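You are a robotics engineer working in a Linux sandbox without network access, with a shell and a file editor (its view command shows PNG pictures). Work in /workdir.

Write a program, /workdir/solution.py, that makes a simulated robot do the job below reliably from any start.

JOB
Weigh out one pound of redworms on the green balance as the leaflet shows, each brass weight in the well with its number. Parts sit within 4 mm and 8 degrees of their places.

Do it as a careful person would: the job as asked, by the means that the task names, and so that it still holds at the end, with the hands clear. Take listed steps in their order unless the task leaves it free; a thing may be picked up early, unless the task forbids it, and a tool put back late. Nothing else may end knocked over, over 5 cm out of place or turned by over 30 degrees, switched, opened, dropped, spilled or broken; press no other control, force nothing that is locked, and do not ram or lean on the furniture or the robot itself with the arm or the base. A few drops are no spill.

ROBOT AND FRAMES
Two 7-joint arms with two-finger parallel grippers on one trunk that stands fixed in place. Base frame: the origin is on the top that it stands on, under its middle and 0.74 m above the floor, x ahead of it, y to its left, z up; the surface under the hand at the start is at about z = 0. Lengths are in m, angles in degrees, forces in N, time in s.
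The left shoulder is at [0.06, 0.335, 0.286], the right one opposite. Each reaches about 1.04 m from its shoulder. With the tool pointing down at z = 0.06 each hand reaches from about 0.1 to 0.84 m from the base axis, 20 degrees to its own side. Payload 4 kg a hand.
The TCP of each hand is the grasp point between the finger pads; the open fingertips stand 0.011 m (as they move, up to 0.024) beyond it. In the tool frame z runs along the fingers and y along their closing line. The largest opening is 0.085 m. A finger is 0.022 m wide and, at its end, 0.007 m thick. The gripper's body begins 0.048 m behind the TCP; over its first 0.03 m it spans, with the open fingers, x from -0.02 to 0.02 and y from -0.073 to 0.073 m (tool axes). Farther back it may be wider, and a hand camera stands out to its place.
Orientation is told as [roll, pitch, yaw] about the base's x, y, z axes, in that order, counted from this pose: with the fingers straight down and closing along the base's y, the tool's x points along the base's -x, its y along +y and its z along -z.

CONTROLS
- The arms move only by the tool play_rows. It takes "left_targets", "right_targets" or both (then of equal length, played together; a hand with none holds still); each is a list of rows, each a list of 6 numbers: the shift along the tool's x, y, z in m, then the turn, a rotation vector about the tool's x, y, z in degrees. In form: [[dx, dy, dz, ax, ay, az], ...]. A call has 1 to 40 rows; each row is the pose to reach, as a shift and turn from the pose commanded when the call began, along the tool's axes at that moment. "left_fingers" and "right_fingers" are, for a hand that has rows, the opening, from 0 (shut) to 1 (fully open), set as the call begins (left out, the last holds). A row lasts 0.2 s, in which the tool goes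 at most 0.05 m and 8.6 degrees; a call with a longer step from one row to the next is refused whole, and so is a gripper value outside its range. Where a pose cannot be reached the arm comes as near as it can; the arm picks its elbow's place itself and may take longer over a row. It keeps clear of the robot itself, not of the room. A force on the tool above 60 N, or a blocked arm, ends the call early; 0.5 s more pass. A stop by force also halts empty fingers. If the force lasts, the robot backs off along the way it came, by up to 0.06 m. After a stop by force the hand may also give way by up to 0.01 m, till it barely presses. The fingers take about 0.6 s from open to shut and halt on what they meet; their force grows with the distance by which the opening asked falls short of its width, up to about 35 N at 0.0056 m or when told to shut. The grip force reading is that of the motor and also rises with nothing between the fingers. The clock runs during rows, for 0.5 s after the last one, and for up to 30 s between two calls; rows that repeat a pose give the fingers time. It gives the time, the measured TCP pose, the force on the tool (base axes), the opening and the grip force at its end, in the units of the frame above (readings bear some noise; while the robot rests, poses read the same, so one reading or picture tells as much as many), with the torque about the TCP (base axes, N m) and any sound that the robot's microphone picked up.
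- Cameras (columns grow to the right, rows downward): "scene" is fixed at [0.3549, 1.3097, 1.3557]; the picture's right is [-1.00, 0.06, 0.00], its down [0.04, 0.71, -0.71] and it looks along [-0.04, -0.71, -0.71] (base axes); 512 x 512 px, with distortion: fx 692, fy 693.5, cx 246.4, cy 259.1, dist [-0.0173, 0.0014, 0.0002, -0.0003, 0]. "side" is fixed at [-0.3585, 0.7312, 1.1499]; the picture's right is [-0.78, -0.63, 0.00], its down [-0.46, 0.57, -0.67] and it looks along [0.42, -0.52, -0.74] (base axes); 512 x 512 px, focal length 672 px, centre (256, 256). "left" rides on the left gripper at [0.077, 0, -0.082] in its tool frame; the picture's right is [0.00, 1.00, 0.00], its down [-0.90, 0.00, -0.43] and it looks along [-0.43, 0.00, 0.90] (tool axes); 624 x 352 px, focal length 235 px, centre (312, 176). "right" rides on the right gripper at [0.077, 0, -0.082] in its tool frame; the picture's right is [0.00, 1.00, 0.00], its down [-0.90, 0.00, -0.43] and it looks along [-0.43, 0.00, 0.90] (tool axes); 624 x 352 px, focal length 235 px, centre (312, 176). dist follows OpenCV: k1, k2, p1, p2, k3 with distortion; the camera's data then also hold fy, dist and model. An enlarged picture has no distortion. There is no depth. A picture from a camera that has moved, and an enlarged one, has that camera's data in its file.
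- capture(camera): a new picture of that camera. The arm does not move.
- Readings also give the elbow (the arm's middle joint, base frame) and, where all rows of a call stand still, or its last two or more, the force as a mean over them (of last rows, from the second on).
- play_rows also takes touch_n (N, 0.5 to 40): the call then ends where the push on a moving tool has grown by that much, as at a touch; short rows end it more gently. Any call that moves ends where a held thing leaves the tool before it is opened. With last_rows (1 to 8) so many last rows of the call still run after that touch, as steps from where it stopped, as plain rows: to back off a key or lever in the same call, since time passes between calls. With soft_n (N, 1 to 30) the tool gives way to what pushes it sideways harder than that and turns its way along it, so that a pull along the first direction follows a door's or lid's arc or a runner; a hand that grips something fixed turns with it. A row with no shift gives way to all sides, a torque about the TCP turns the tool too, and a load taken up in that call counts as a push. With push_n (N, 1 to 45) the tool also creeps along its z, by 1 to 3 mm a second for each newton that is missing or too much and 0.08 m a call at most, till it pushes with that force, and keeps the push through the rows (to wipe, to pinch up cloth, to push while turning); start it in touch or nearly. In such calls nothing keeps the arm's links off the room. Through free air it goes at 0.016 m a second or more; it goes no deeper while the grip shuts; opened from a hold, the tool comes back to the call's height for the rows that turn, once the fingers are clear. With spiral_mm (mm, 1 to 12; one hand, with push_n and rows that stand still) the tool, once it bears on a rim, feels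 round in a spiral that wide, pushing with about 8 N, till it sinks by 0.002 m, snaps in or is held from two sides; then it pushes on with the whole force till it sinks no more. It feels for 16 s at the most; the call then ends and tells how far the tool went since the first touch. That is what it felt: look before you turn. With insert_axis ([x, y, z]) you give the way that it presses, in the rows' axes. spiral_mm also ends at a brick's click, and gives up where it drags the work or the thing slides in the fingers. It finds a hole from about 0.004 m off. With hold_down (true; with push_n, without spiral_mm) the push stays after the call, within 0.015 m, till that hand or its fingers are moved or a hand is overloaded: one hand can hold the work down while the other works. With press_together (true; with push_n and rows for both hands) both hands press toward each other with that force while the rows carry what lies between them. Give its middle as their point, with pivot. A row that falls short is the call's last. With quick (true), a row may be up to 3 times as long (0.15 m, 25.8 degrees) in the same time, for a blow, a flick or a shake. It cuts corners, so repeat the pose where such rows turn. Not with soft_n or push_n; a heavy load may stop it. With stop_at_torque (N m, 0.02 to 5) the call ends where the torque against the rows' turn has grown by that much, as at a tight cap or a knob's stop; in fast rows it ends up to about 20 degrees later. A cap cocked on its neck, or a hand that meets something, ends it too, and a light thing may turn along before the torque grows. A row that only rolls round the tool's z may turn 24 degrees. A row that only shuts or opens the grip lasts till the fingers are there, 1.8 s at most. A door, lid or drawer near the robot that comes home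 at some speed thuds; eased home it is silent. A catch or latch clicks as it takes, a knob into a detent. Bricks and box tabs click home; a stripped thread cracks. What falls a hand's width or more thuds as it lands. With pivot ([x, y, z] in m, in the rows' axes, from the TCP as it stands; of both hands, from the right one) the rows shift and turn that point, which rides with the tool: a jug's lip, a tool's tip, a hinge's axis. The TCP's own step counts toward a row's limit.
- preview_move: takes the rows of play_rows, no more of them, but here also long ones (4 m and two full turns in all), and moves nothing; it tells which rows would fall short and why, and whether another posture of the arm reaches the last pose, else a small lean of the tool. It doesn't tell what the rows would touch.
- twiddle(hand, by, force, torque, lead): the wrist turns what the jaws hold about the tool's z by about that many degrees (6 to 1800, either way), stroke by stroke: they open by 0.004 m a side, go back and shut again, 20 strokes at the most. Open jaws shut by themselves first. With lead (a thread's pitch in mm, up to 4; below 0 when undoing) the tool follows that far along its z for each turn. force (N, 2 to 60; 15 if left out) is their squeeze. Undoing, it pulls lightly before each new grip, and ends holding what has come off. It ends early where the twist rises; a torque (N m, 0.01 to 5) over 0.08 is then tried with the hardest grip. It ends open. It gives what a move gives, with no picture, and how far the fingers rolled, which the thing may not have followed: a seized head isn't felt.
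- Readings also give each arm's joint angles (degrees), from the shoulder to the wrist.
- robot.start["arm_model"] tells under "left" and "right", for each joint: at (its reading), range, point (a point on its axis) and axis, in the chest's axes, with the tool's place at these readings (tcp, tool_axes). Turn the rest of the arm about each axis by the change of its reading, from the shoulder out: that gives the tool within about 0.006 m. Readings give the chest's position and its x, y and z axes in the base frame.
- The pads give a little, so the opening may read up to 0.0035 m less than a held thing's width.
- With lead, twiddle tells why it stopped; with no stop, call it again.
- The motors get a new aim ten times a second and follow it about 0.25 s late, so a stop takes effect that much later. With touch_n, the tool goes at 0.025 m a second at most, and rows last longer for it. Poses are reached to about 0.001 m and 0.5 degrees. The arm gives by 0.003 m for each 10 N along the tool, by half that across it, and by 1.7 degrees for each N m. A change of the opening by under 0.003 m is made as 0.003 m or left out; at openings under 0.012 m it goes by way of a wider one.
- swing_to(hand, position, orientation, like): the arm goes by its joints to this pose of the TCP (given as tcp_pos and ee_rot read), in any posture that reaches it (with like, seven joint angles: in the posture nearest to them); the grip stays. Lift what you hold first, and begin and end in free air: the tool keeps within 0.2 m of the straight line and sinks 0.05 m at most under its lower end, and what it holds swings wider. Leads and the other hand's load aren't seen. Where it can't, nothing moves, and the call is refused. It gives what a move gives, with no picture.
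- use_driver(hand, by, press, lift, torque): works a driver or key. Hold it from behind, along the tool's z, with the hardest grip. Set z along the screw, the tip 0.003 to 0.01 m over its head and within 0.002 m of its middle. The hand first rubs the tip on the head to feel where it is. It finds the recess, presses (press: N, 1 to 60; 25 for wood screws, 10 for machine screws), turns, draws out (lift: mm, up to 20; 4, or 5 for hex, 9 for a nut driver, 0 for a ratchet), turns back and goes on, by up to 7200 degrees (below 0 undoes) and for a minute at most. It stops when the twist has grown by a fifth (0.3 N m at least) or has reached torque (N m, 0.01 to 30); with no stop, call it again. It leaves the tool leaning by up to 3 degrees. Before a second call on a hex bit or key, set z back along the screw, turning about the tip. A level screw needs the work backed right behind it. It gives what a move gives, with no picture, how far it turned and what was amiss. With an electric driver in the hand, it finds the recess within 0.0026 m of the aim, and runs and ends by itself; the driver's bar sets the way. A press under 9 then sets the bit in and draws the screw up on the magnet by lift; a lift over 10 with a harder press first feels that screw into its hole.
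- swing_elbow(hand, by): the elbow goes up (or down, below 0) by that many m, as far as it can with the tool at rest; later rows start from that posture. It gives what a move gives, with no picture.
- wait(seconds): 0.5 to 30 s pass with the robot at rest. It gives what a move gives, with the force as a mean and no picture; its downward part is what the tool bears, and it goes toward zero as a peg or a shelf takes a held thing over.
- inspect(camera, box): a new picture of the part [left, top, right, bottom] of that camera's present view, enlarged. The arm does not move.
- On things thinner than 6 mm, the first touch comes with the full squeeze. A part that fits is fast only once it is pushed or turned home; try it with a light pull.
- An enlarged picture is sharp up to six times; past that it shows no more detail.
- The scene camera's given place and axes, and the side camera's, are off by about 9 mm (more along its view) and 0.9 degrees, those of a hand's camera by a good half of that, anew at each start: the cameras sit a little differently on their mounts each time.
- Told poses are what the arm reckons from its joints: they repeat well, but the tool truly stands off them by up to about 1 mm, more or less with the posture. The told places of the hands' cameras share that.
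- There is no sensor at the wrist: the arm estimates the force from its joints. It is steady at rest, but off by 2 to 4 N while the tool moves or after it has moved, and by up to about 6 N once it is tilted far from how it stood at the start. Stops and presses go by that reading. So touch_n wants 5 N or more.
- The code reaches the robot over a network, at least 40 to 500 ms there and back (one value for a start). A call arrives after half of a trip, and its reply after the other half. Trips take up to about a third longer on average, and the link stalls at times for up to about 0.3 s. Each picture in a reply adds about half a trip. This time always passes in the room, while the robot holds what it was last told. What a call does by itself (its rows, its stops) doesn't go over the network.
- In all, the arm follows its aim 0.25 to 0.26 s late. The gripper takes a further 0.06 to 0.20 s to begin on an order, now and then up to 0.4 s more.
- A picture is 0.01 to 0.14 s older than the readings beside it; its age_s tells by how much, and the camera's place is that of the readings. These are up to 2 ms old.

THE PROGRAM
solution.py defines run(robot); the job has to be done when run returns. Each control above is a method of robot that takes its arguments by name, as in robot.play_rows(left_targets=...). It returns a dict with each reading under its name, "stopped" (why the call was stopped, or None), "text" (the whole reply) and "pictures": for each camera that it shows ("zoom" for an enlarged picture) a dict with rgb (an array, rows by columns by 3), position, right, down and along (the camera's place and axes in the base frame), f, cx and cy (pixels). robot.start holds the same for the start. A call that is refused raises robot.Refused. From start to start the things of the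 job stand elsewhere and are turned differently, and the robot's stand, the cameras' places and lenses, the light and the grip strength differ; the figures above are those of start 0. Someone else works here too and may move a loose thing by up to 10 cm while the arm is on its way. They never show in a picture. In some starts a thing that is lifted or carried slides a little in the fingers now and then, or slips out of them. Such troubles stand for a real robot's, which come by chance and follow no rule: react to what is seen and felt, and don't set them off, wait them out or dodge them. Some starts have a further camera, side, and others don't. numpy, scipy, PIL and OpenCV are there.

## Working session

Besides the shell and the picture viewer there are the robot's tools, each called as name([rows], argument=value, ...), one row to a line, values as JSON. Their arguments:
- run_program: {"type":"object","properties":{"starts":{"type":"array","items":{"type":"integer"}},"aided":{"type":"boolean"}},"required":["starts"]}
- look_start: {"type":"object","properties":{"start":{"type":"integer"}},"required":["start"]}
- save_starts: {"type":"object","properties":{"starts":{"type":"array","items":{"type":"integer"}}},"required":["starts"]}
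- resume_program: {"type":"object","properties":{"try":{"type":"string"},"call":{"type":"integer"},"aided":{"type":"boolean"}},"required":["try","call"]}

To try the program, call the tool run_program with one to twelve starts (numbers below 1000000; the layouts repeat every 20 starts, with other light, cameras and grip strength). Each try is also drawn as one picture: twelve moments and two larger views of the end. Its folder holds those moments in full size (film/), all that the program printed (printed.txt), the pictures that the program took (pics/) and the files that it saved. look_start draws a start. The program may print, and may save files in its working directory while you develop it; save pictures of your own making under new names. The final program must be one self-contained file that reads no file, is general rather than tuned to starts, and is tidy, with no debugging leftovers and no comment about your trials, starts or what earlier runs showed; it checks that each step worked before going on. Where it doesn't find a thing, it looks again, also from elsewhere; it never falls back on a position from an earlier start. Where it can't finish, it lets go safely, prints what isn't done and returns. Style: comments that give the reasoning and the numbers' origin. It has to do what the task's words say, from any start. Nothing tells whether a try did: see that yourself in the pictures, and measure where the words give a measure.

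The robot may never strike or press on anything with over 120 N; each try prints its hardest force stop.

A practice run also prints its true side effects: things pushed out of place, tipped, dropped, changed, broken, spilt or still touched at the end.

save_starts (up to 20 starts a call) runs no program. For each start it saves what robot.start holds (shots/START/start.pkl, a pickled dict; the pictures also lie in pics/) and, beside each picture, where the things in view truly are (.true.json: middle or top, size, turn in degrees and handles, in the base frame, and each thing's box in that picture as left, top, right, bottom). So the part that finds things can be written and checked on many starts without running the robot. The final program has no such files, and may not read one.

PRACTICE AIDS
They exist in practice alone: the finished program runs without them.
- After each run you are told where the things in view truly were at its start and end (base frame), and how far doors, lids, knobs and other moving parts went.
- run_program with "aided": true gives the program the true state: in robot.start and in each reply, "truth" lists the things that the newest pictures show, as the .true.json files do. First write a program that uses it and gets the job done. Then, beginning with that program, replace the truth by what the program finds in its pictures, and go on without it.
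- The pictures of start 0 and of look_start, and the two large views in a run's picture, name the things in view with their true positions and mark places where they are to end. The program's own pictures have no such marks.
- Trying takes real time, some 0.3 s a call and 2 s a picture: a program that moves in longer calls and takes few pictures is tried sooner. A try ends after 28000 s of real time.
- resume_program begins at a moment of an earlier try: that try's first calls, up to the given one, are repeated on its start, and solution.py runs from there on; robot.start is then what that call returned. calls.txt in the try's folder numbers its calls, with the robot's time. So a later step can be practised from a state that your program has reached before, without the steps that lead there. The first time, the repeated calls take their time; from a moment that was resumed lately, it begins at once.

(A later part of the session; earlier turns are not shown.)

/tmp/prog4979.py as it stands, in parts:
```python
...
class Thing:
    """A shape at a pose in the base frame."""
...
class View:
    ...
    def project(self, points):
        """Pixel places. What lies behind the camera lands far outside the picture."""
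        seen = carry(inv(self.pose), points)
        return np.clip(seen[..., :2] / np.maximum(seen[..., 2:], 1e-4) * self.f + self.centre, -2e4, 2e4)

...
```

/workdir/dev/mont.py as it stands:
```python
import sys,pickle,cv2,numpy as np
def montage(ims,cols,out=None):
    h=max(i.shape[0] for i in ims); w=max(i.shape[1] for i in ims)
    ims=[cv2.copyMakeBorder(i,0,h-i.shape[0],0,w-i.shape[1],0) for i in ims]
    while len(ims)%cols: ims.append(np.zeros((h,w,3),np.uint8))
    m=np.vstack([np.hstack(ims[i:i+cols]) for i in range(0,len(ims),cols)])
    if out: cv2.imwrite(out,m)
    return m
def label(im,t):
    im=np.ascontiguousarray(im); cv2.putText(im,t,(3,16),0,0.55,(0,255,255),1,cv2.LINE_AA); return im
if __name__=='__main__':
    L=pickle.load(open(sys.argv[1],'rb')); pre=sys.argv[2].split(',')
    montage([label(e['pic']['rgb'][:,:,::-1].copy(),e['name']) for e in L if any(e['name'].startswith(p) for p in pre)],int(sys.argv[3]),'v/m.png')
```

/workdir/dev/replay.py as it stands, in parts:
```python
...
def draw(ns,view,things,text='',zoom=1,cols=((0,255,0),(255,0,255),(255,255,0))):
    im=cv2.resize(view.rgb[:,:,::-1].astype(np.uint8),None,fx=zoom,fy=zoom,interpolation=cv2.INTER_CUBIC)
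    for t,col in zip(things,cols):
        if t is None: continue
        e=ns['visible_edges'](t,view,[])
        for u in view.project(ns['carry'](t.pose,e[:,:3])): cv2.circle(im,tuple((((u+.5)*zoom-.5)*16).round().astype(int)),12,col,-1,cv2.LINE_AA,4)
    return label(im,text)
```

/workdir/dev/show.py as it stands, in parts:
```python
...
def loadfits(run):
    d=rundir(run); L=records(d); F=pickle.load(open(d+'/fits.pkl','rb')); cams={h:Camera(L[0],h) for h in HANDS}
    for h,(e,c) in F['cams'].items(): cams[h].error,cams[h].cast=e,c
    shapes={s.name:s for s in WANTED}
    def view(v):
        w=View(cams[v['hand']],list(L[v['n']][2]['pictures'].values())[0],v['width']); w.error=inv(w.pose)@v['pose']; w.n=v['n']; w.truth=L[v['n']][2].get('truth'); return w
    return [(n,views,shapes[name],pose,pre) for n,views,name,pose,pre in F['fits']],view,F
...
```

```bash
cd /workdir; ls runs/009_start10; grep -v "   rows" runs/009_start10/diag.txt | cut -c1-230 | tail -90
```

```text
calls.txt
diag.txt
film
film.png
fits.pkl
pics
printed.txt
rec.pkl
solution.py
[266  755.6s] refit ok  0.78 2 oz weig at(270.2,-56.3,183.2) tilt 1.1 yaw -2.5 moved(-0.6,0.3,-1.1) 1.5deg views [266] | err(-0.8,-0.3,-0.8) true tilt 1 yaw 43.0
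[266  755.6s] gauge slid (-0.7,0.1,1.1) [ 0.2  1.1 -1. ] lag (0.4,-1.3,0.3)
[267  755.6s] refit ok  0.90 black wei at(274.0,-10.1,103.9) tilt 0.1 yaw 41.5 moved(-0.6,0.5,-0.4) 0.1deg views [267] | err(0.0,-0.1,-0.1) true tilt 0 yaw 41.0
[269  760.7s] refit ok  0.75 2 oz weig at(271.7,-55.2,117.8) tilt 0.4 yaw -3.1 moved(0.1,-0.0,0.2) 0.4deg views [269] | err(-0.3,-0.2,-0.2) true tilt 1 yaw 42.0
[269  760.7s] gauge slid (0.1,-0.0,-0.2) [-0.2  0.1 -0.4] lag (0.3,-1.2,0.2)
[270  760.7s] refit ok  0.92 black wei at(274.0,-10.3,104.3) tilt 0.2 yaw 41.5 moved(-0.0,-0.2,0.4) 0.1deg views [270] | err(-0.0,-0.3,0.3) true tilt 0 yaw 41.0
[275  771.2s] refit ok  0.93 black wei at(274.4,-10.5,104.3) tilt 0.2 yaw 41.5 moved(0.4,-0.2,-0.0) 0.2deg views [275] | err(0.4,-0.5,0.3) true tilt 0 yaw 41.0
[276  771.2s] refit ok  0.77 2 oz weig at(271.9,-55.6,103.6) tilt 0.1 yaw 41.5 moved(0.2,-0.0,-0.2) 0.1deg views [276] | err(-0.1,0.4,-0.4) true tilt 0 yaw 42.0
[280  783.8s] PLAN (4s) right cup of re at(311.4,-140.6,42.6) tilt 0.0 yaw -0.0 cost 0.76 hold lean 0 z 58 w 55 open 69 final True goal(357.3,105.8,96.2)
[282  791.6s] refit ok  0.96 cup of re at(311.1,-141.1,43.1) tilt 0.3 yaw 0.2 moved(-0.3,-0.4,0.5) 0.4deg views [282] | err(1.1,0.9,2.1) true tilt 0 yaw 59.0
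[287  802.7s] refit ok  0.75 cup of re at(310.1,-141.9,127.5) tilt 0.3 yaw 0.3 moved(-0.2,-0.5,-1.2) 0.5deg views [287] | err(0.1,0.1,1.5) true tilt 0 yaw 59.0
[287  802.7s] gauge slid (-0.6,-0.1,1.2) [-0.3 -0.4  0. ] lag (-1.2,0.4,0.2)
[290  809.0s] refit ok  0.82 cup of re at(358.3,107.4,209.8) tilt 0.1 yaw -32.7 moved(0.1,0.0,0.2) 0.2deg views [290] | err(0.3,0.4,1.8) true tilt 0 yaw 26.0
[290  809.0s] gauge slid (0.1,0.0,-0.2) [-0.1  0.1 -0.1] lag (-1.7,0.8,-0.2)
[291  809.0s] refit ok  0.93 white cup at(402.4,103.6,111.2) tilt 0.0 yaw 42.1 moved(-0.0,0.1,-0.0) 0.0deg views [291] | err(0.4,0.6,1.2) true tilt 0 yaw 132.0
[293  813.4s] refit ok  0.82 cup of re at(358.5,105.3,143.4) tilt 0.4 yaw -33.1 moved(0.8,0.2,0.5) 0.5deg views [293] | err(1.5,0.3,1.4) true tilt 0 yaw 26.0
[293  813.4s] gauge slid (0.8,0.4,-0.5) [ 0.4 -0.2 -0.1] lag (-1.3,0.0,-0.7)
[294  813.4s] refit ok  0.89 white cup at(402.4,103.5,111.1) tilt 0.0 yaw 42.1 moved(-0.0,-0.1,-0.1) 0.0deg views [294] | err(0.4,0.5,1.1) true tilt 0 yaw 132.0
[300  824.5s] refit ok  0.91 white cup at(402.3,103.3,111.3) tilt 0.1 yaw 42.1 moved(-0.1,-0.1,0.2) 0.1deg views [300] | err(0.3,0.3,1.3) true tilt 0 yaw 132.0
[301  824.5s] refit ok  0.88 cup of re at(357.7,106.1,129.8) tilt 0.3 yaw 42.1 moved(0.3,0.2,-0.1) 0.3deg views [301] | err(0.7,1.1,2.8) true tilt 0 yaw 26.0
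[301  824.5s] PLAN (0s) right cup of re at(263.9,-370.0,42.6) tilt 0.0 yaw -0.0 cost 0.92 hold lean 15 z 59 w 55 open 69 final True goal(400.0,58.2,96.3)
[303  829.8s] refit ok  0.81 cup of re at(264.0,-369.8,43.4) tilt 0.4 yaw -0.0 moved(0.1,0.2,0.8) 0.4deg views [303] | err(2.0,0.2,2.4) true tilt 0 yaw -54.0
[308  841.3s] refit ok  0.79 cup of re at(280.0,-373.7,124.8) tilt 0.1 yaw -0.5 moved(-1.1,0.5,-1.3) 0.3deg views [308] | err(1.0,1.3,0.8) true tilt 0 yaw -54.0
[308  841.3s] gauge slid (-0.8,-0.2,1.5) [ 0.  -0.2  0.2] lag (-0.7,0.8,0.3)
[312  851.1s] refit ok  0.78 cup of re at(400.2,58.9,208.9) tilt 0.8 yaw -31.5 moved(-1.4,0.4,-0.6) 1.5deg views [312] | err(0.2,1.9,0.9) true tilt 0 yaw -86.0
[312  851.1s] gauge slid (-1.0,0.7,0.9) [-1.1 -0.3 -0.9] lag (-0.6,1.3,-0.2)
[313  851.1s] refit ok  0.92 white cup at(402.6,103.5,111.2) tilt 0.0 yaw 42.1 moved(0.3,0.2,-0.2) 0.0deg views [313] | err(0.6,0.5,1.2) true tilt 0 yaw 132.0
[315  856.1s] refit ok  0.73 cup of re at(400.3,58.3,143.8) tilt 0.5 yaw -32.6 moved(-0.2,-0.1,0.5) 0.5deg views [315] | err(-0.7,1.3,1.8) true tilt 1 yaw -87.0
[315  856.1s] gauge slid (-0.2,0.2,-0.4) [ 0.3 -0.  -0.4] lag (-0.6,1.4,-0.4)
[316  856.1s] refit ok  0.88 white cup at(402.5,103.7,111.2) tilt 0.0 yaw 42.1 moved(-0.1,0.1,0.1) 0.0deg views [316] | err(0.5,0.7,1.2) true tilt 0 yaw 132.0
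[322  867.6s] refit ok  0.89 white cup at(402.5,103.5,111.4) tilt 0.1 yaw 42.1 moved(-0.0,-0.1,0.2) 0.0deg views [322] | err(0.5,0.5,1.4) true tilt 0 yaw 132.0
[323  867.6s] refit ok  0.62 cup of re at(399.6,59.3,131.2) tilt 2.2 yaw 42.1 moved(-0.8,0.7,1.2) 2.2deg views [323] | err(-0.4,2.3,0.2) true tilt 11 yaw -90.0
[323  867.6s] PLAN (17s) right cup of re at(155.9,-376.1,39.2) tilt 17.4 yaw 0.8 cost 3.62 hold lean 45 z 59 w 55 open 69 final False goal(420.0,-160.0,9.0)
[326  893.2s] refit ok  0.75 cup of re at(154.2,-375.4,38.2) tilt 18.1 yaw 0.8 moved(-1.6,0.7,-1.0) 0.7deg views [326] | err(-0.8,0.6,0.2) true tilt 18 yaw -7.0
[331  905.2s] refit ok  0.77 cup of re at(180.4,-400.1,114.4) tilt 18.4 yaw 0.8 moved(0.8,-0.5,0.5) 0.6deg views [331] | err(0.4,1.9,1.4) true tilt 18 yaw -7.0
[331  905.2s] gauge slid (0.5,-0.0,-0.9) [-0.   0.5  0.4] lag (-0.7,1.2,0.4)
[335  913.3s] refit ok  0.82 cup of re at(441.8,-240.3,122.4) tilt 1.1 yaw -29.8 moved(0.1,-0.6,0.3) 1.1deg views [335] | err(0.8,1.7,1.4) true tilt 1 yaw -37.0
[335  913.3s] gauge slid (0.2,0.2,-0.6) [-0.  -1.1 -0.1] lag (-0.6,1.5,-0.1)
[336  918.1s] STOPPED play_rows stopped in row 7 (right hand): the force on the tool changed by as much as was asked; the commanded pose now lies on the row's line, as far along as the tool got
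[340  924.5s] refit ok  0.82 cup of re at(441.0,-243.1,42.6) tilt 0.8 yaw -29.6 moved(2.6,-2.6,-0.7) 0.9deg views [340] | err(2.0,-1.1,1.6) true tilt 0 yaw -37.0
[340  924.5s] PLAN (0s) right cup of re at(441.3,-243.5,42.6) tilt 0.0 yaw -29.6 cost 0.62 hold lean 0 z 58 w 55 open 69 final True goal(404.8,148.7,96.4)
[343  930.7s] refit ok  0.98 cup of re at(440.2,-241.2,43.4) tilt 0.5 yaw -29.0 moved(-1.0,2.3,0.8) 0.7deg views [343] | err(1.2,0.8,2.4) true tilt 0 yaw -37.0
[348  941.5s] refit ok  0.84 cup of re at(439.8,-241.1,128.4) tilt 0.3 yaw -29.5 moved(0.2,-0.2,-0.5) 0.7deg views [348] | err(0.8,0.9,2.4) true tilt 0 yaw -37.0
[348  941.5s] gauge slid (0.2,0.1,0.5) [ 0.3 -0.5  0.4] lag (-1.0,1.0,0.7)
[352  948.8s] refit ok  0.80 cup of re at(405.9,150.3,209.6) tilt 0.2 yaw 27.3 moved(0.1,0.1,0.2) 0.2deg views [352] | err(0.9,1.3,1.6) true tilt 0 yaw 20.0
[352  948.8s] gauge slid (0.2,0.0,-0.1) [-0.1  0.1 -0.1] lag (-1.4,0.6,-0.6)
[353  948.8s] refit ok  0.88 white cup at(402.4,103.3,110.9) tilt 0.1 yaw 42.3 moved(-0.1,-0.3,-0.5) 0.2deg views [353] | err(0.4,0.3,0.9) true tilt 0 yaw 132.0
[355  953.1s] refit ok  0.71 cup of re at(404.6,147.9,143.7) tilt 0.5 yaw 27.3 moved(-0.4,-0.7,-0.2) 0.5deg views [355] | err(0.6,0.9,1.7) true tilt 0 yaw 20.0
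[355  953.1s] gauge slid (-0.8,0.3,0.2) [ 0.5  0.1 -0. ] lag (-1.4,0.4,0.0)
[356  953.1s] refit ok  0.87 white cup at(402.2,103.3,111.1) tilt 0.2 yaw 42.2 moved(-0.3,0.0,0.2) 0.1deg views [356] | err(0.2,0.3,1.1) true tilt 0 yaw 132.0
[362  965.0s] refit ok  0.85 white cup at(402.4,103.4,111.2) tilt 0.0 yaw 42.1 moved(0.3,0.2,0.2) 0.2deg views [362] | err(0.4,0.4,1.2) true tilt 0 yaw 132.0
[363  965.0s] refit ok  0.83 cup of re at(404.6,149.1,129.1) tilt 1.0 yaw 42.1 moved(-0.3,0.2,-0.7) 1.0deg views [363] | err(0.6,0.1,2.1) true tilt 0 yaw 19.0
[366  984.2s] PLAN (18s) right cup of re at(115.9,-241.0,26.4) tilt 87.2 yaw 1.4 cost 9.62 hold lean 90 z 19 w 51 open 65 final False goal(440.8,-353.5,33.3)
[370 1001.2s] refit ok  0.81 cup of re at(114.8,-240.1,25.3) tilt 85.9 yaw 31.6 moved(-1.1,0.9,-1.1) 2.9deg views [370] | err(-1.2,0.9,-0.7) true tilt 87 yaw -94.0
[375 1012.4s] refit ok  0.83 cup of re at(116.8,-202.4,99.8) tilt 86.0 yaw 32.6 moved(0.0,0.2,0.7) 0.7deg views [375] | err(-1.2,0.6,-0.2) true tilt 87 yaw -95.0
[375 1012.4s] gauge slid (-0.0,0.2,-0.7) [-0.5 -0.4  0.3] lag (-0.8,1.0,0.0)
[380 1021.2s] refit ok  0.83 cup of re at(440.9,-240.1,115.3) tilt 87.4 yaw -73.8 moved(0.3,-0.6,0.8) 1.8deg views [380] | err(1.9,1.9,1.3) true tilt 87 yaw 146.0
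[380 1021.2s] gauge slid (0.3,0.0,-1.0) [ 0.   1.8 -0.1] lag (0.7,0.6,-0.2)
[381 1025.9s] STOPPED play_rows stopped in row 8 (right hand): the force on the tool changed by as much as was asked; the commanded pose now lies on the row's line, as far along as the tool got
[385 1032.4s] refit ok  0.84 cup of re at(439.5,-239.4,34.8) tilt 87.8 yaw -73.3 moved(0.1,0.6,-1.8) 1.9deg views [385] | err(1.5,2.6,-0.2) true tilt 87 yaw 145.0
[385 1032.4s] PLAN (10s) right cup of re at(439.5,-239.4,35.5) tilt 87.8 yaw -117.7 cost 3.36 hold lean 45 z 59 w 55 open 69 final False goal(440.0,-240.0,9.0)
[389 1049.0s] refit ok  0.78 cup of re at(439.6,-241.4,33.3) tilt 87.1 yaw -107.6 moved(0.2,-2.0,-2.2) 0.9deg views [389] | err(1.6,0.6,-1.7) true tilt 87 yaw 145.0
[394 1061.6s] refit ok  0.82 cup of re at(461.8,-199.3,101.1) tilt 86.2 yaw -113.4 moved(0.4,1.1,0.5) 1.0deg views [394] | err(1.8,1.7,-0.9) true tilt 86 yaw 145.0
[394 1061.6s] gauge slid (-0.5,0.1,-1.1) [-0.1 -1.   0.1] lag (-0.4,0.7,0.6)
[398 1075.2s] refit ok  0.87 cup of re at(421.1,-159.1,122.3) tilt 0.3 yaw 60.0 moved(0.1,0.1,0.1) 0.4deg views [398] | err(0.1,-0.1,1.3) true tilt 0 yaw -93.0
[398 1075.2s] gauge slid (0.1,0.0,-0.2) [ 0.1 -0.4 -0. ] lag (-0.8,-0.5,0.3)
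[403 1086.6s] refit ok  0.80 cup of re at(420.3,-158.3,42.1) tilt 0.6 yaw 59.9 moved(1.0,1.9,1.1) 0.5deg views [403] | err(1.3,1.7,1.1) true tilt 0 yaw -93.0
[403 1086.6s] PLAN (0s) right cup of re at(420.0,-158.5,42.6) tilt 0.0 yaw 59.9 cost 0.66 hold lean 0 z 58 w 55 open 69 final True goal(447.6,101.2,96.2)
[405 1092.2s] refit ok  0.97 cup of re at(420.7,-158.6,43.4) tilt 0.4 yaw 59.8 moved(0.6,-0.2,0.8) 0.4deg views [405] | err(1.7,1.4,2.4) true tilt 0 yaw -93.0
[410 1103.1s] refit ok  0.85 cup of re at(419.7,-158.8,127.9) tilt 0.0 yaw 60.0 moved(0.2,-0.4,-0.9) 0.6deg views [410] | err(0.7,1.2,1.9) true tilt 0 yaw -93.0
[410 1103.1s] gauge slid (-0.2,0.4,0.9) [-0.3 -0.4 -0.3] lag (-1.0,0.6,0.3)
[414 1111.8s] refit ok  0.78 cup of re at(448.8,102.0,208.9) tilt 0.5 yaw 11.9 moved(-0.9,-0.2,-0.6) 0.6deg views [414] | err(0.8,1.0,1.9) true tilt 0 yaw -141.0
[414 1111.8s] gauge slid (-0.9,0.2,0.6) [0.6 0.2 0.3] lag (-1.9,1.0,-0.3)
[415 1111.8s] refit ok  0.89 white cup at(402.7,103.5,111.4) tilt 0.0 yaw 42.1 moved(0.3,0.1,0.1) 0.0deg views [415] | err(0.7,0.5,1.4) true tilt 0 yaw 132.0
[417 1116.8s] refit ok  0.69 cup of re at(447.8,101.3,144.5) tilt 0.3 yaw 11.8 moved(0.3,-0.2,0.3) 0.2deg views [417] | err(0.8,0.3,1.5) true tilt 0 yaw -141.0
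[417 1116.8s] gauge slid (0.3,0.1,-0.3) [0.  0.  0.2] lag (-1.1,1.2,-0.1)
[418 1116.8s] refit ok  0.92 white cup at(402.3,103.4,111.5) tilt 0.1 yaw 42.2 moved(-0.4,-0.1,0.1) 0.1deg views [418] | err(0.3,0.4,1.5) true tilt 0 yaw 132.0
[424 1129.0s] refit ok  0.87 white cup at(402.5,103.4,108.1) tilt 0.2 yaw 42.1 moved(0.2,0.0,-3.4) 0.2deg views [424] | err(0.5,0.4,1.1) true tilt 0 yaw 132.0
[425 1129.0s] refit ok  0.98 cup of re at(448.8,101.5,126.4) tilt 0.2 yaw 42.1 moved(0.8,0.2,-0.4) 0.2deg views [425] | err(1.8,0.5,2.4) true tilt 0 yaw -140.0
[429 1142.9s] refit ok  0.90 black wei at(274.6,-10.3,106.9) tilt 0.2 yaw 41.5 moved(0.2,0.2,2.6) 0.1deg views [427, 429] | err(0.6,-0.3,-0.1) true tilt 0 yaw 41.0
[429 1142.9s] refit ok  0.76 8 oz weig at(229.9,-7.4,112.8) tilt 0.4 yaw 41.5 moved(0.2,-0.2,-0.5) 0.4deg views [427, 429] | err(0.9,0.6,-1.2) true tilt 0 yaw 42.0
[429 1142.9s] refit ok  0.80 4 oz weig at(278.1,34.9,108.9) tilt 0.8 yaw 41.5 moved(0.7,-0.1,-0.9) 0.8deg views [427, 429] | err(1.1,-0.1,-1.1) true tilt 0 yaw 40.0
[429 1142.9s] refit ok  0.81 2 oz weig at(272.2,-55.3,106.5) tilt 0.6 yaw 41.5 moved(0.3,0.0,-0.1) 0.6deg views [427, 429] | err(0.2,0.7,-0.5) true tilt 0 yaw 42.0
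[429 1142.9s] refit ok  0.82 2 oz weig at(320.2,-12.9,106.6) tilt 0.4 yaw 41.5 moved(0.4,-0.1,0.0) 0.4deg views [427, 429] | err(0.2,1.1,-0.4) true tilt 0 yaw -30.0
[435 1176.6s] refit ok  0.96 white cup at(402.2,103.2,107.5) tilt 0.1 yaw 42.1 moved(-0.4,-0.3,-0.5) 0.1deg views [433, 435] | err(0.2,0.2,0.5) true tilt 0 yaw 132.0
[435 1176.6s] refit ok  0.83 cup of re at(357.0,105.6,126.3) tilt 0.6 yaw 42.1 moved(-0.3,-0.0,0.1) 0.6deg views [433, 435] | err(-0.0,0.6,2.3) true tilt 0 yaw 26.0
[435 1176.6s] refit ok  0.87 cup of re at(404.3,148.8,126.1) tilt 0.1 yaw 42.1 moved(-0.4,0.3,0.0) 0.1deg views [433, 435] | err(0.3,-0.2,2.1) true tilt 0 yaw 19.0
[435 1176.6s] refit ok  0.88 cup of re at(399.8,58.0,130.1) tilt 10.5 yaw 42.1 moved(-0.4,-0.1,4.0) 10.5deg views [433, 435] | err(-0.2,1.0,2.1) true tilt 11 yaw -90.0
[440 1192.1s] refit ok  0.59 cup of re at(398.9,57.7,128.7) tilt 3.6 yaw 42.1 moved(-1.3,-0.4,2.5) 3.6deg views [438, 440] | err(-1.1,0.7,0.7) true tilt 11 yaw -90.0
[440 1192.1s] refit ok  0.85 cup of re at(446.9,101.7,126.6) tilt 0.1 yaw 42.1 moved(-0.7,0.6,0.4) 0.1deg views [433, 435] | err(-0.1,0.7,2.6) true tilt 0 yaw -140.0
```

```bash
cd /workdir; cat dev/show.py; cat dev/state.py; cat dev/replay.py; cat dev/pics.py
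```

```text
# show.py RUN cols n...: the fits made at those call numbers, drawn on their pictures (green: fit, magenta: expected)
import sys; sys.path.insert(0,'/workdir/dev')
from state import *
def loadfits(run):
    d=rundir(run); L=records(d); F=pickle.load(open(d+'/fits.pkl','rb')); cams={h:Camera(L[0],h) for h in HANDS}
    for h,(e,c) in F['cams'].items(): cams[h].error,cams[h].cast=e,c
    shapes={s.name:s for s in WANTED}
    def view(v):
        w=View(cams[v['hand']],list(L[v['n']][2]['pictures'].values())[0],v['width']); w.error=inv(w.pose)@v['pose']; w.n=v['n']; w.truth=L[v['n']][2].get('truth'); return w
    return [(n,views,shapes[name],pose,pre) for n,views,name,pose,pre in F['fits']],view,F
if __name__=='__main__':
    fits,view,F=loadfits(sys.argv[1]); ims=[]
    for n,views,shape,pose,pre in fits:
        if str(n) in sys.argv[3:]:
            for v in views: ims.append(draw(globals(),view(v),[Thing(shape,pose)],f"{n}:{v['n']} {shape.name[:8]}",float(os.environ.get('Z',1))))
    montage(ims,int(sys.argv[2]),'/workdir/v/m.png')
# state.py: builds a Scene (current src) from a state saved by the wrapper, with a robot that just goes where told
import sys; sys.path.insert(0,'/workdir/dev')
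from replay import *
globals().update(program()); import os
class Fake:
    class Refused(Exception): pass
    def __init__(s,st): s.start=st; s.r=dict(st)
    def swing_to(s,hand,position,orientation,like):
        s.r=dict(s.r); s.r[hand+'_tcp_pos']=position; s.r[hand+'_ee_rot']=orientation; s.r[hand+'_joint angles']=like; return s.r
def first(d):
    return pickle.load(open(rundir(d)+'/rec.pkl','rb'))
def scene_from(start,state):
    sc=Scene(Fake(start)); shapes={s.name:s for s in (*WANTED,BOARD,LEAFLET)}
    for name,lean,pose in state['things']:
        sh=shapes[name]
        if lean: sh=TIPPED[lean>0]
        sc.things.append(Thing(sh,pose))
    sc.room.set_bounds(sc.all(LEAFLET)[0]); sc.room.travel=.078; sc.floor=[Thing(FLOOR,sc.all(LEAFLET)[0].pose)]
    for a,(q,pose,w,e,c) in zip(sc.arms,state['arms']): a.q,a.pose,a.width,a.camera.error,a.camera.cast=q,pose,w,e,c
    return sc
def states(d):
    d=rundir(d)
    if os.path.exists(d+'/states.pkl'): return pickle.load(open(d+'/states.pkl','rb'))
    return pickle.load(open(d+'/fits.pkl','rb'))['states']
def open_places(sc): return next(filter(None,[[p for p in step if not sc.occupant(p)] for step in STEPS]),None)
# replay.py RUNDIR [upto]: runs that try's own solution.py (or src with SRC=1) on its recorded replies
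import sys,os,pickle,glob,numpy as np,cv2
sys.path.insert(0,'/workdir/dev')
from mont import *
np.set_printoptions(precision=3,suppress=True,linewidth=200)
class End(BaseException): pass
def records(d):
    f=open(d+'/rec.pkl','rb'); o=[]
    while True:
        try: o.append(pickle.load(f))
        except (EOFError,pickle.UnpicklingError): return o
class Player:
    class Refused(Exception): pass
    def __init__(s,d,upto=10**9): s.L=records(d); s.start=s.L[0]; s.i=0; s.upto=upto
    def __getattr__(s,name):
        def call(**kw):
            s.i+=1
            if s.i>=len(s.L) or s.i>s.upto: raise End
            n,k,r=s.L[s.i]
            if n!=name: print('DIVERGED at',s.i,n,name); raise End
            if isinstance(r,str): raise s.Refused(r)
            return r
        return call
def rundir(d): return d if os.path.isdir(d) else sorted(glob.glob(f'/workdir/runs/{d}*'))[0]
def program(d=None):
    code=open(d+'/solution.py').read() if d else ''.join(open(f).read() for f in sorted(glob.glob('/workdir/src/[0-9]*.py'))+['/workdir/dev/wrap.py'])
    fn=f'/tmp/prog{os.getpid()}.py'; open(fn,'w').write(code); ns={}; exec(compile(code,fn,'exec'),ns); return ns
def replay(d,upto=10**9,src=False):
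    d=rundir(d); ns=program(None if src else d)
    try: ns['run'](Player(d,upto),False,f'/tmp/diag{os.getpid()}.txt')
    except End: pass
    return ns
def draw(ns,view,things,text='',zoom=1,cols=((0,255,0),(255,0,255),(255,255,0))):
    im=cv2.resize(view.rgb[:,:,::-1].astype(np.uint8),None,fx=zoom,fy=zoom,interpolation=cv2.INTER_CUBIC)
    for t,col in zip(things,cols):
        if t is None: continue
        e=ns['visible_edges'](t,view,[])
        for u in view.project(ns['carry'](t.pose,e[:,:3])): cv2.circle(im,tuple((((u+.5)*zoom-.5)*16).round().astype(int)),12,col,-1,cv2.LINE_AA,4)
    return label(im,text)
# pics.py RUN cols n1 n2 ...: montage of the pictures of those calls
import sys; sys.path.insert(0,'/workdir/dev')
from replay import *
L=records(rundir(sys.argv[1])); ims=[]
for n in map(int,sys.argv[3:]):
    p=list(L[n][2]['pictures'].values())[0]; ims.append(label(p['rgb'][:,:,::-1].copy(),str(n)))
montage(ims,int(sys.argv[2]),'/workdir/v/m.png')
```

```bash
cd /workdir; awk '/^\[31[2-9]|^\[32[0-3]/' runs/009_start10/diag.txt | cut -c1-250; echo; awk '/^\[29[1-9]|^\[30[0-1]/' runs/009_start10/diag.txt | cut -c1-250; OMP_NUM_THREADS=1 python3 dev/show.py 009_start10 2 315 316 322 323
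```

```text
[312  851.1s] refit ok  0.78 cup of re at(400.2,58.9,208.9) tilt 0.8 yaw -31.5 moved(-1.4,0.4,-0.6) 1.5deg views [312] | err(0.2,1.9,0.9) true tilt 0 yaw -86.0
[312  851.1s] gauge slid (-1.0,0.7,0.9) [-1.1 -0.3 -0.9] lag (-0.6,1.3,-0.2)
[313  851.1s] refit ok  0.92 white cup at(402.6,103.5,111.2) tilt 0.0 yaw 42.1 moved(0.3,0.2,-0.2) 0.0deg views [313] | err(0.6,0.5,1.2) true tilt 0 yaw 132.0
[314  856.1s]    rows right 6 {'touch_n': 7} tcp (400.4,56.4,170.3) F [-0.1, -0.1, -0.6] w 0.055 g 39.6
[315  856.1s] refit ok  0.73 cup of re at(400.3,58.3,143.8) tilt 0.5 yaw -32.6 moved(-0.2,-0.1,0.5) 0.5deg views [315] | err(-0.7,1.3,1.8) true tilt 1 yaw -87.0
[315  856.1s] gauge slid (-0.2,0.2,-0.4) [ 0.3 -0.  -0.4] lag (-0.6,1.4,-0.4)
[316  856.1s] refit ok  0.88 white cup at(402.5,103.7,111.2) tilt 0.0 yaw 42.1 moved(-0.1,0.1,0.1) 0.0deg views [316] | err(0.5,0.7,1.2) true tilt 0 yaw 132.0
[317  859.8s]    rows right 7 {'touch_n': 10} tcp (400.3,57.8,154.5) F [-1.7, 0.1, 7.8] w 0.055 g 39.8
[318  861.2s]    rows right 3 {} tcp (400.3,56.7,157.4) F [-1.0, 1.2, 1.7] w 0.055 g 39.9
[319  863.1s]    rows right 5 {'right_fingers': 0.729} tcp (400.3,56.5,156.7) F [-0.7, -0.3, -0.1] w 0.0614 g 0.1
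[320  865.5s]    rows right 9 {} tcp (411.6,42.8,225.0) F [-0.8, 1.2, -0.6] w 0.0614 g 0.1
[321  867.6s]    rows right 5 {'right_fingers': 1.0} tcp (411.4,42.9,224.8) F [-0.7, 1.3, -0.7] w 0.0851 g 0.0
[322  867.6s] refit ok  0.89 white cup at(402.5,103.5,111.4) tilt 0.1 yaw 42.1 moved(-0.0,-0.1,0.2) 0.0deg views [322] | err(0.5,0.5,1.4) true tilt 0 yaw 132.0
[323  867.6s] refit ok  0.62 cup of re at(399.6,59.3,131.2) tilt 2.2 yaw 42.1 moved(-0.8,0.7,1.2) 2.2deg views [323] | err(-0.4,2.3,0.2) true tilt 11 yaw -90.0
[323  867.6s] PLAN (17s) right cup of re at(155.9,-376.1,39.2) tilt 17.4 yaw 0.8 cost 3.62 hold lean 45 z 59 w 55 open 69 final False goal(420.0,-160.0,9.0)

[291  809.0s] refit ok  0.93 white cup at(402.4,103.6,111.2) tilt 0.0 yaw 42.1 moved(-0.0,0.1,-0.0) 0.0deg views [291] | err(0.4,0.6,1.2) true tilt 0 yaw 132.0
[292  813.4s]    rows right 6 {'touch_n': 7} tcp (356.7,104.4,168.7) F [1.5, 0.0, 1.3] w 0.055 g 39.7
[293  813.4s] refit ok  0.82 cup of re at(358.5,105.3,143.4) tilt 0.4 yaw -33.1 moved(0.8,0.2,0.5) 0.5deg views [293] | err(1.5,0.3,1.4) true tilt 0 yaw 26.0
[293  813.4s] gauge slid (0.8,0.4,-0.5) [ 0.4 -0.2 -0.1] lag (-1.3,0.0,-0.7)
[294  813.4s] refit ok  0.89 white cup at(402.4,103.5,111.1) tilt 0.0 yaw 42.1 moved(-0.0,-0.1,-0.1) 0.0deg views [294] | err(0.4,0.5,1.1) true tilt 0 yaw 132.0
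[295  816.6s]    rows right 7 {'touch_n': 10} tcp (356.6,104.9,151.1) F [-1.2, -0.1, 4.9] w 0.055 g 39.9
[296  818.0s]    rows right 3 {} tcp (356.1,104.4,154.4) F [-0.8, -0.6, -2.0] w 0.055 g 39.7
[297  819.9s]    rows right 5 {'right_fingers': 0.729} tcp (356.2,104.4,154.3) F [-0.9, -0.7, -0.7] w 0.0627 g 0.1
[298  822.4s]    rows right 9 {} tcp (355.5,103.5,224.9) F [-2.1, 0.7, -1.1] w 0.0627 g 0.0
[299  824.5s]    rows right 5 {'right_fingers': 1.0} tcp (355.5,103.5,224.7) F [-2.1, 0.7, -1.0] w 0.0851 g 0.1
[300  824.5s] refit ok  0.91 white cup at(402.3,103.3,111.3) tilt 0.1 yaw 42.1 moved(-0.1,-0.1,0.2) 0.1deg views [300] | err(0.3,0.3,1.3) true tilt 0 yaw 132.0
[301  824.5s] refit ok  0.88 cup of re at(357.7,106.1,129.8) tilt 0.3 yaw 42.1 moved(0.3,0.2,-0.1) 0.3deg views [301] | err(0.7,1.1,2.8) true tilt 0 yaw 26.0
[301  824.5s] PLAN (0s) right cup of re at(263.9,-370.0,42.6) tilt 0.0 yaw -0.0 cost 0.92 hold lean 15 z 59 w 55 open 69 final True goal(400.0,58.2,96.3)
```

View /workdir/v/m.png

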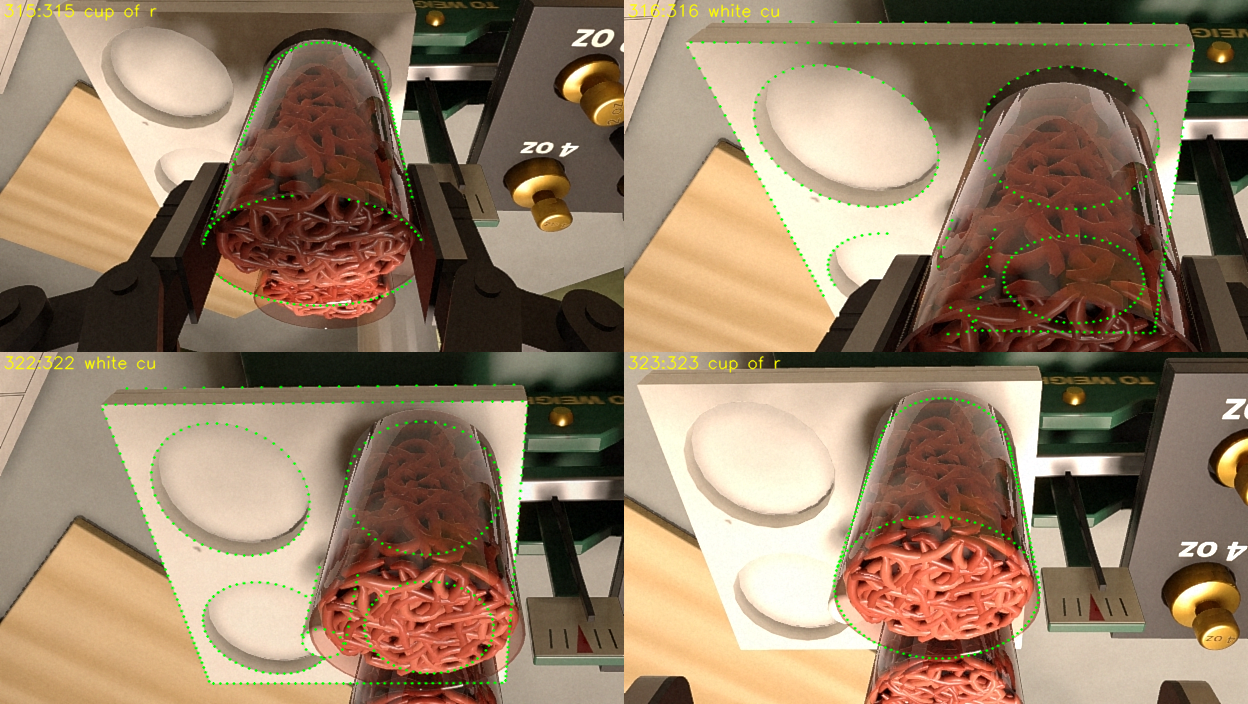

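```bash
cd /workdir; cat > /tmp/z1.py <<'E'
import sys; sys.path.insert(0,'/workdir/dev')
from show import *
ims=[]
for run,ns in [(a.split(':')[0],a.split(':')[1].split(',')) for a in sys.argv[1:]]:
    fits,view,F=loadfits(run)
    for n,views,shape,pose,pre in fits:
        if str(n) in ns:
            v=view(views[0]); im=draw(globals(),v,[Thing(shape,pose)],'',3)
            c=(v.project(pose[:3,3])*3).astype(int); x0=max(0,c[0]-310); y0=max(0,c[1]-230)
            ims.append(label(cv2.resize(im[y0:y0+350,x0:x0+620],(620,350)),f'{run} {n}'))
montage(ims,2,'/workdir/v/m.png')
E
OMP_NUM_THREADS=1 python3 /tmp/z1.py 009_start10:293,308,312,315,355,417
```

```text
(no output)
```

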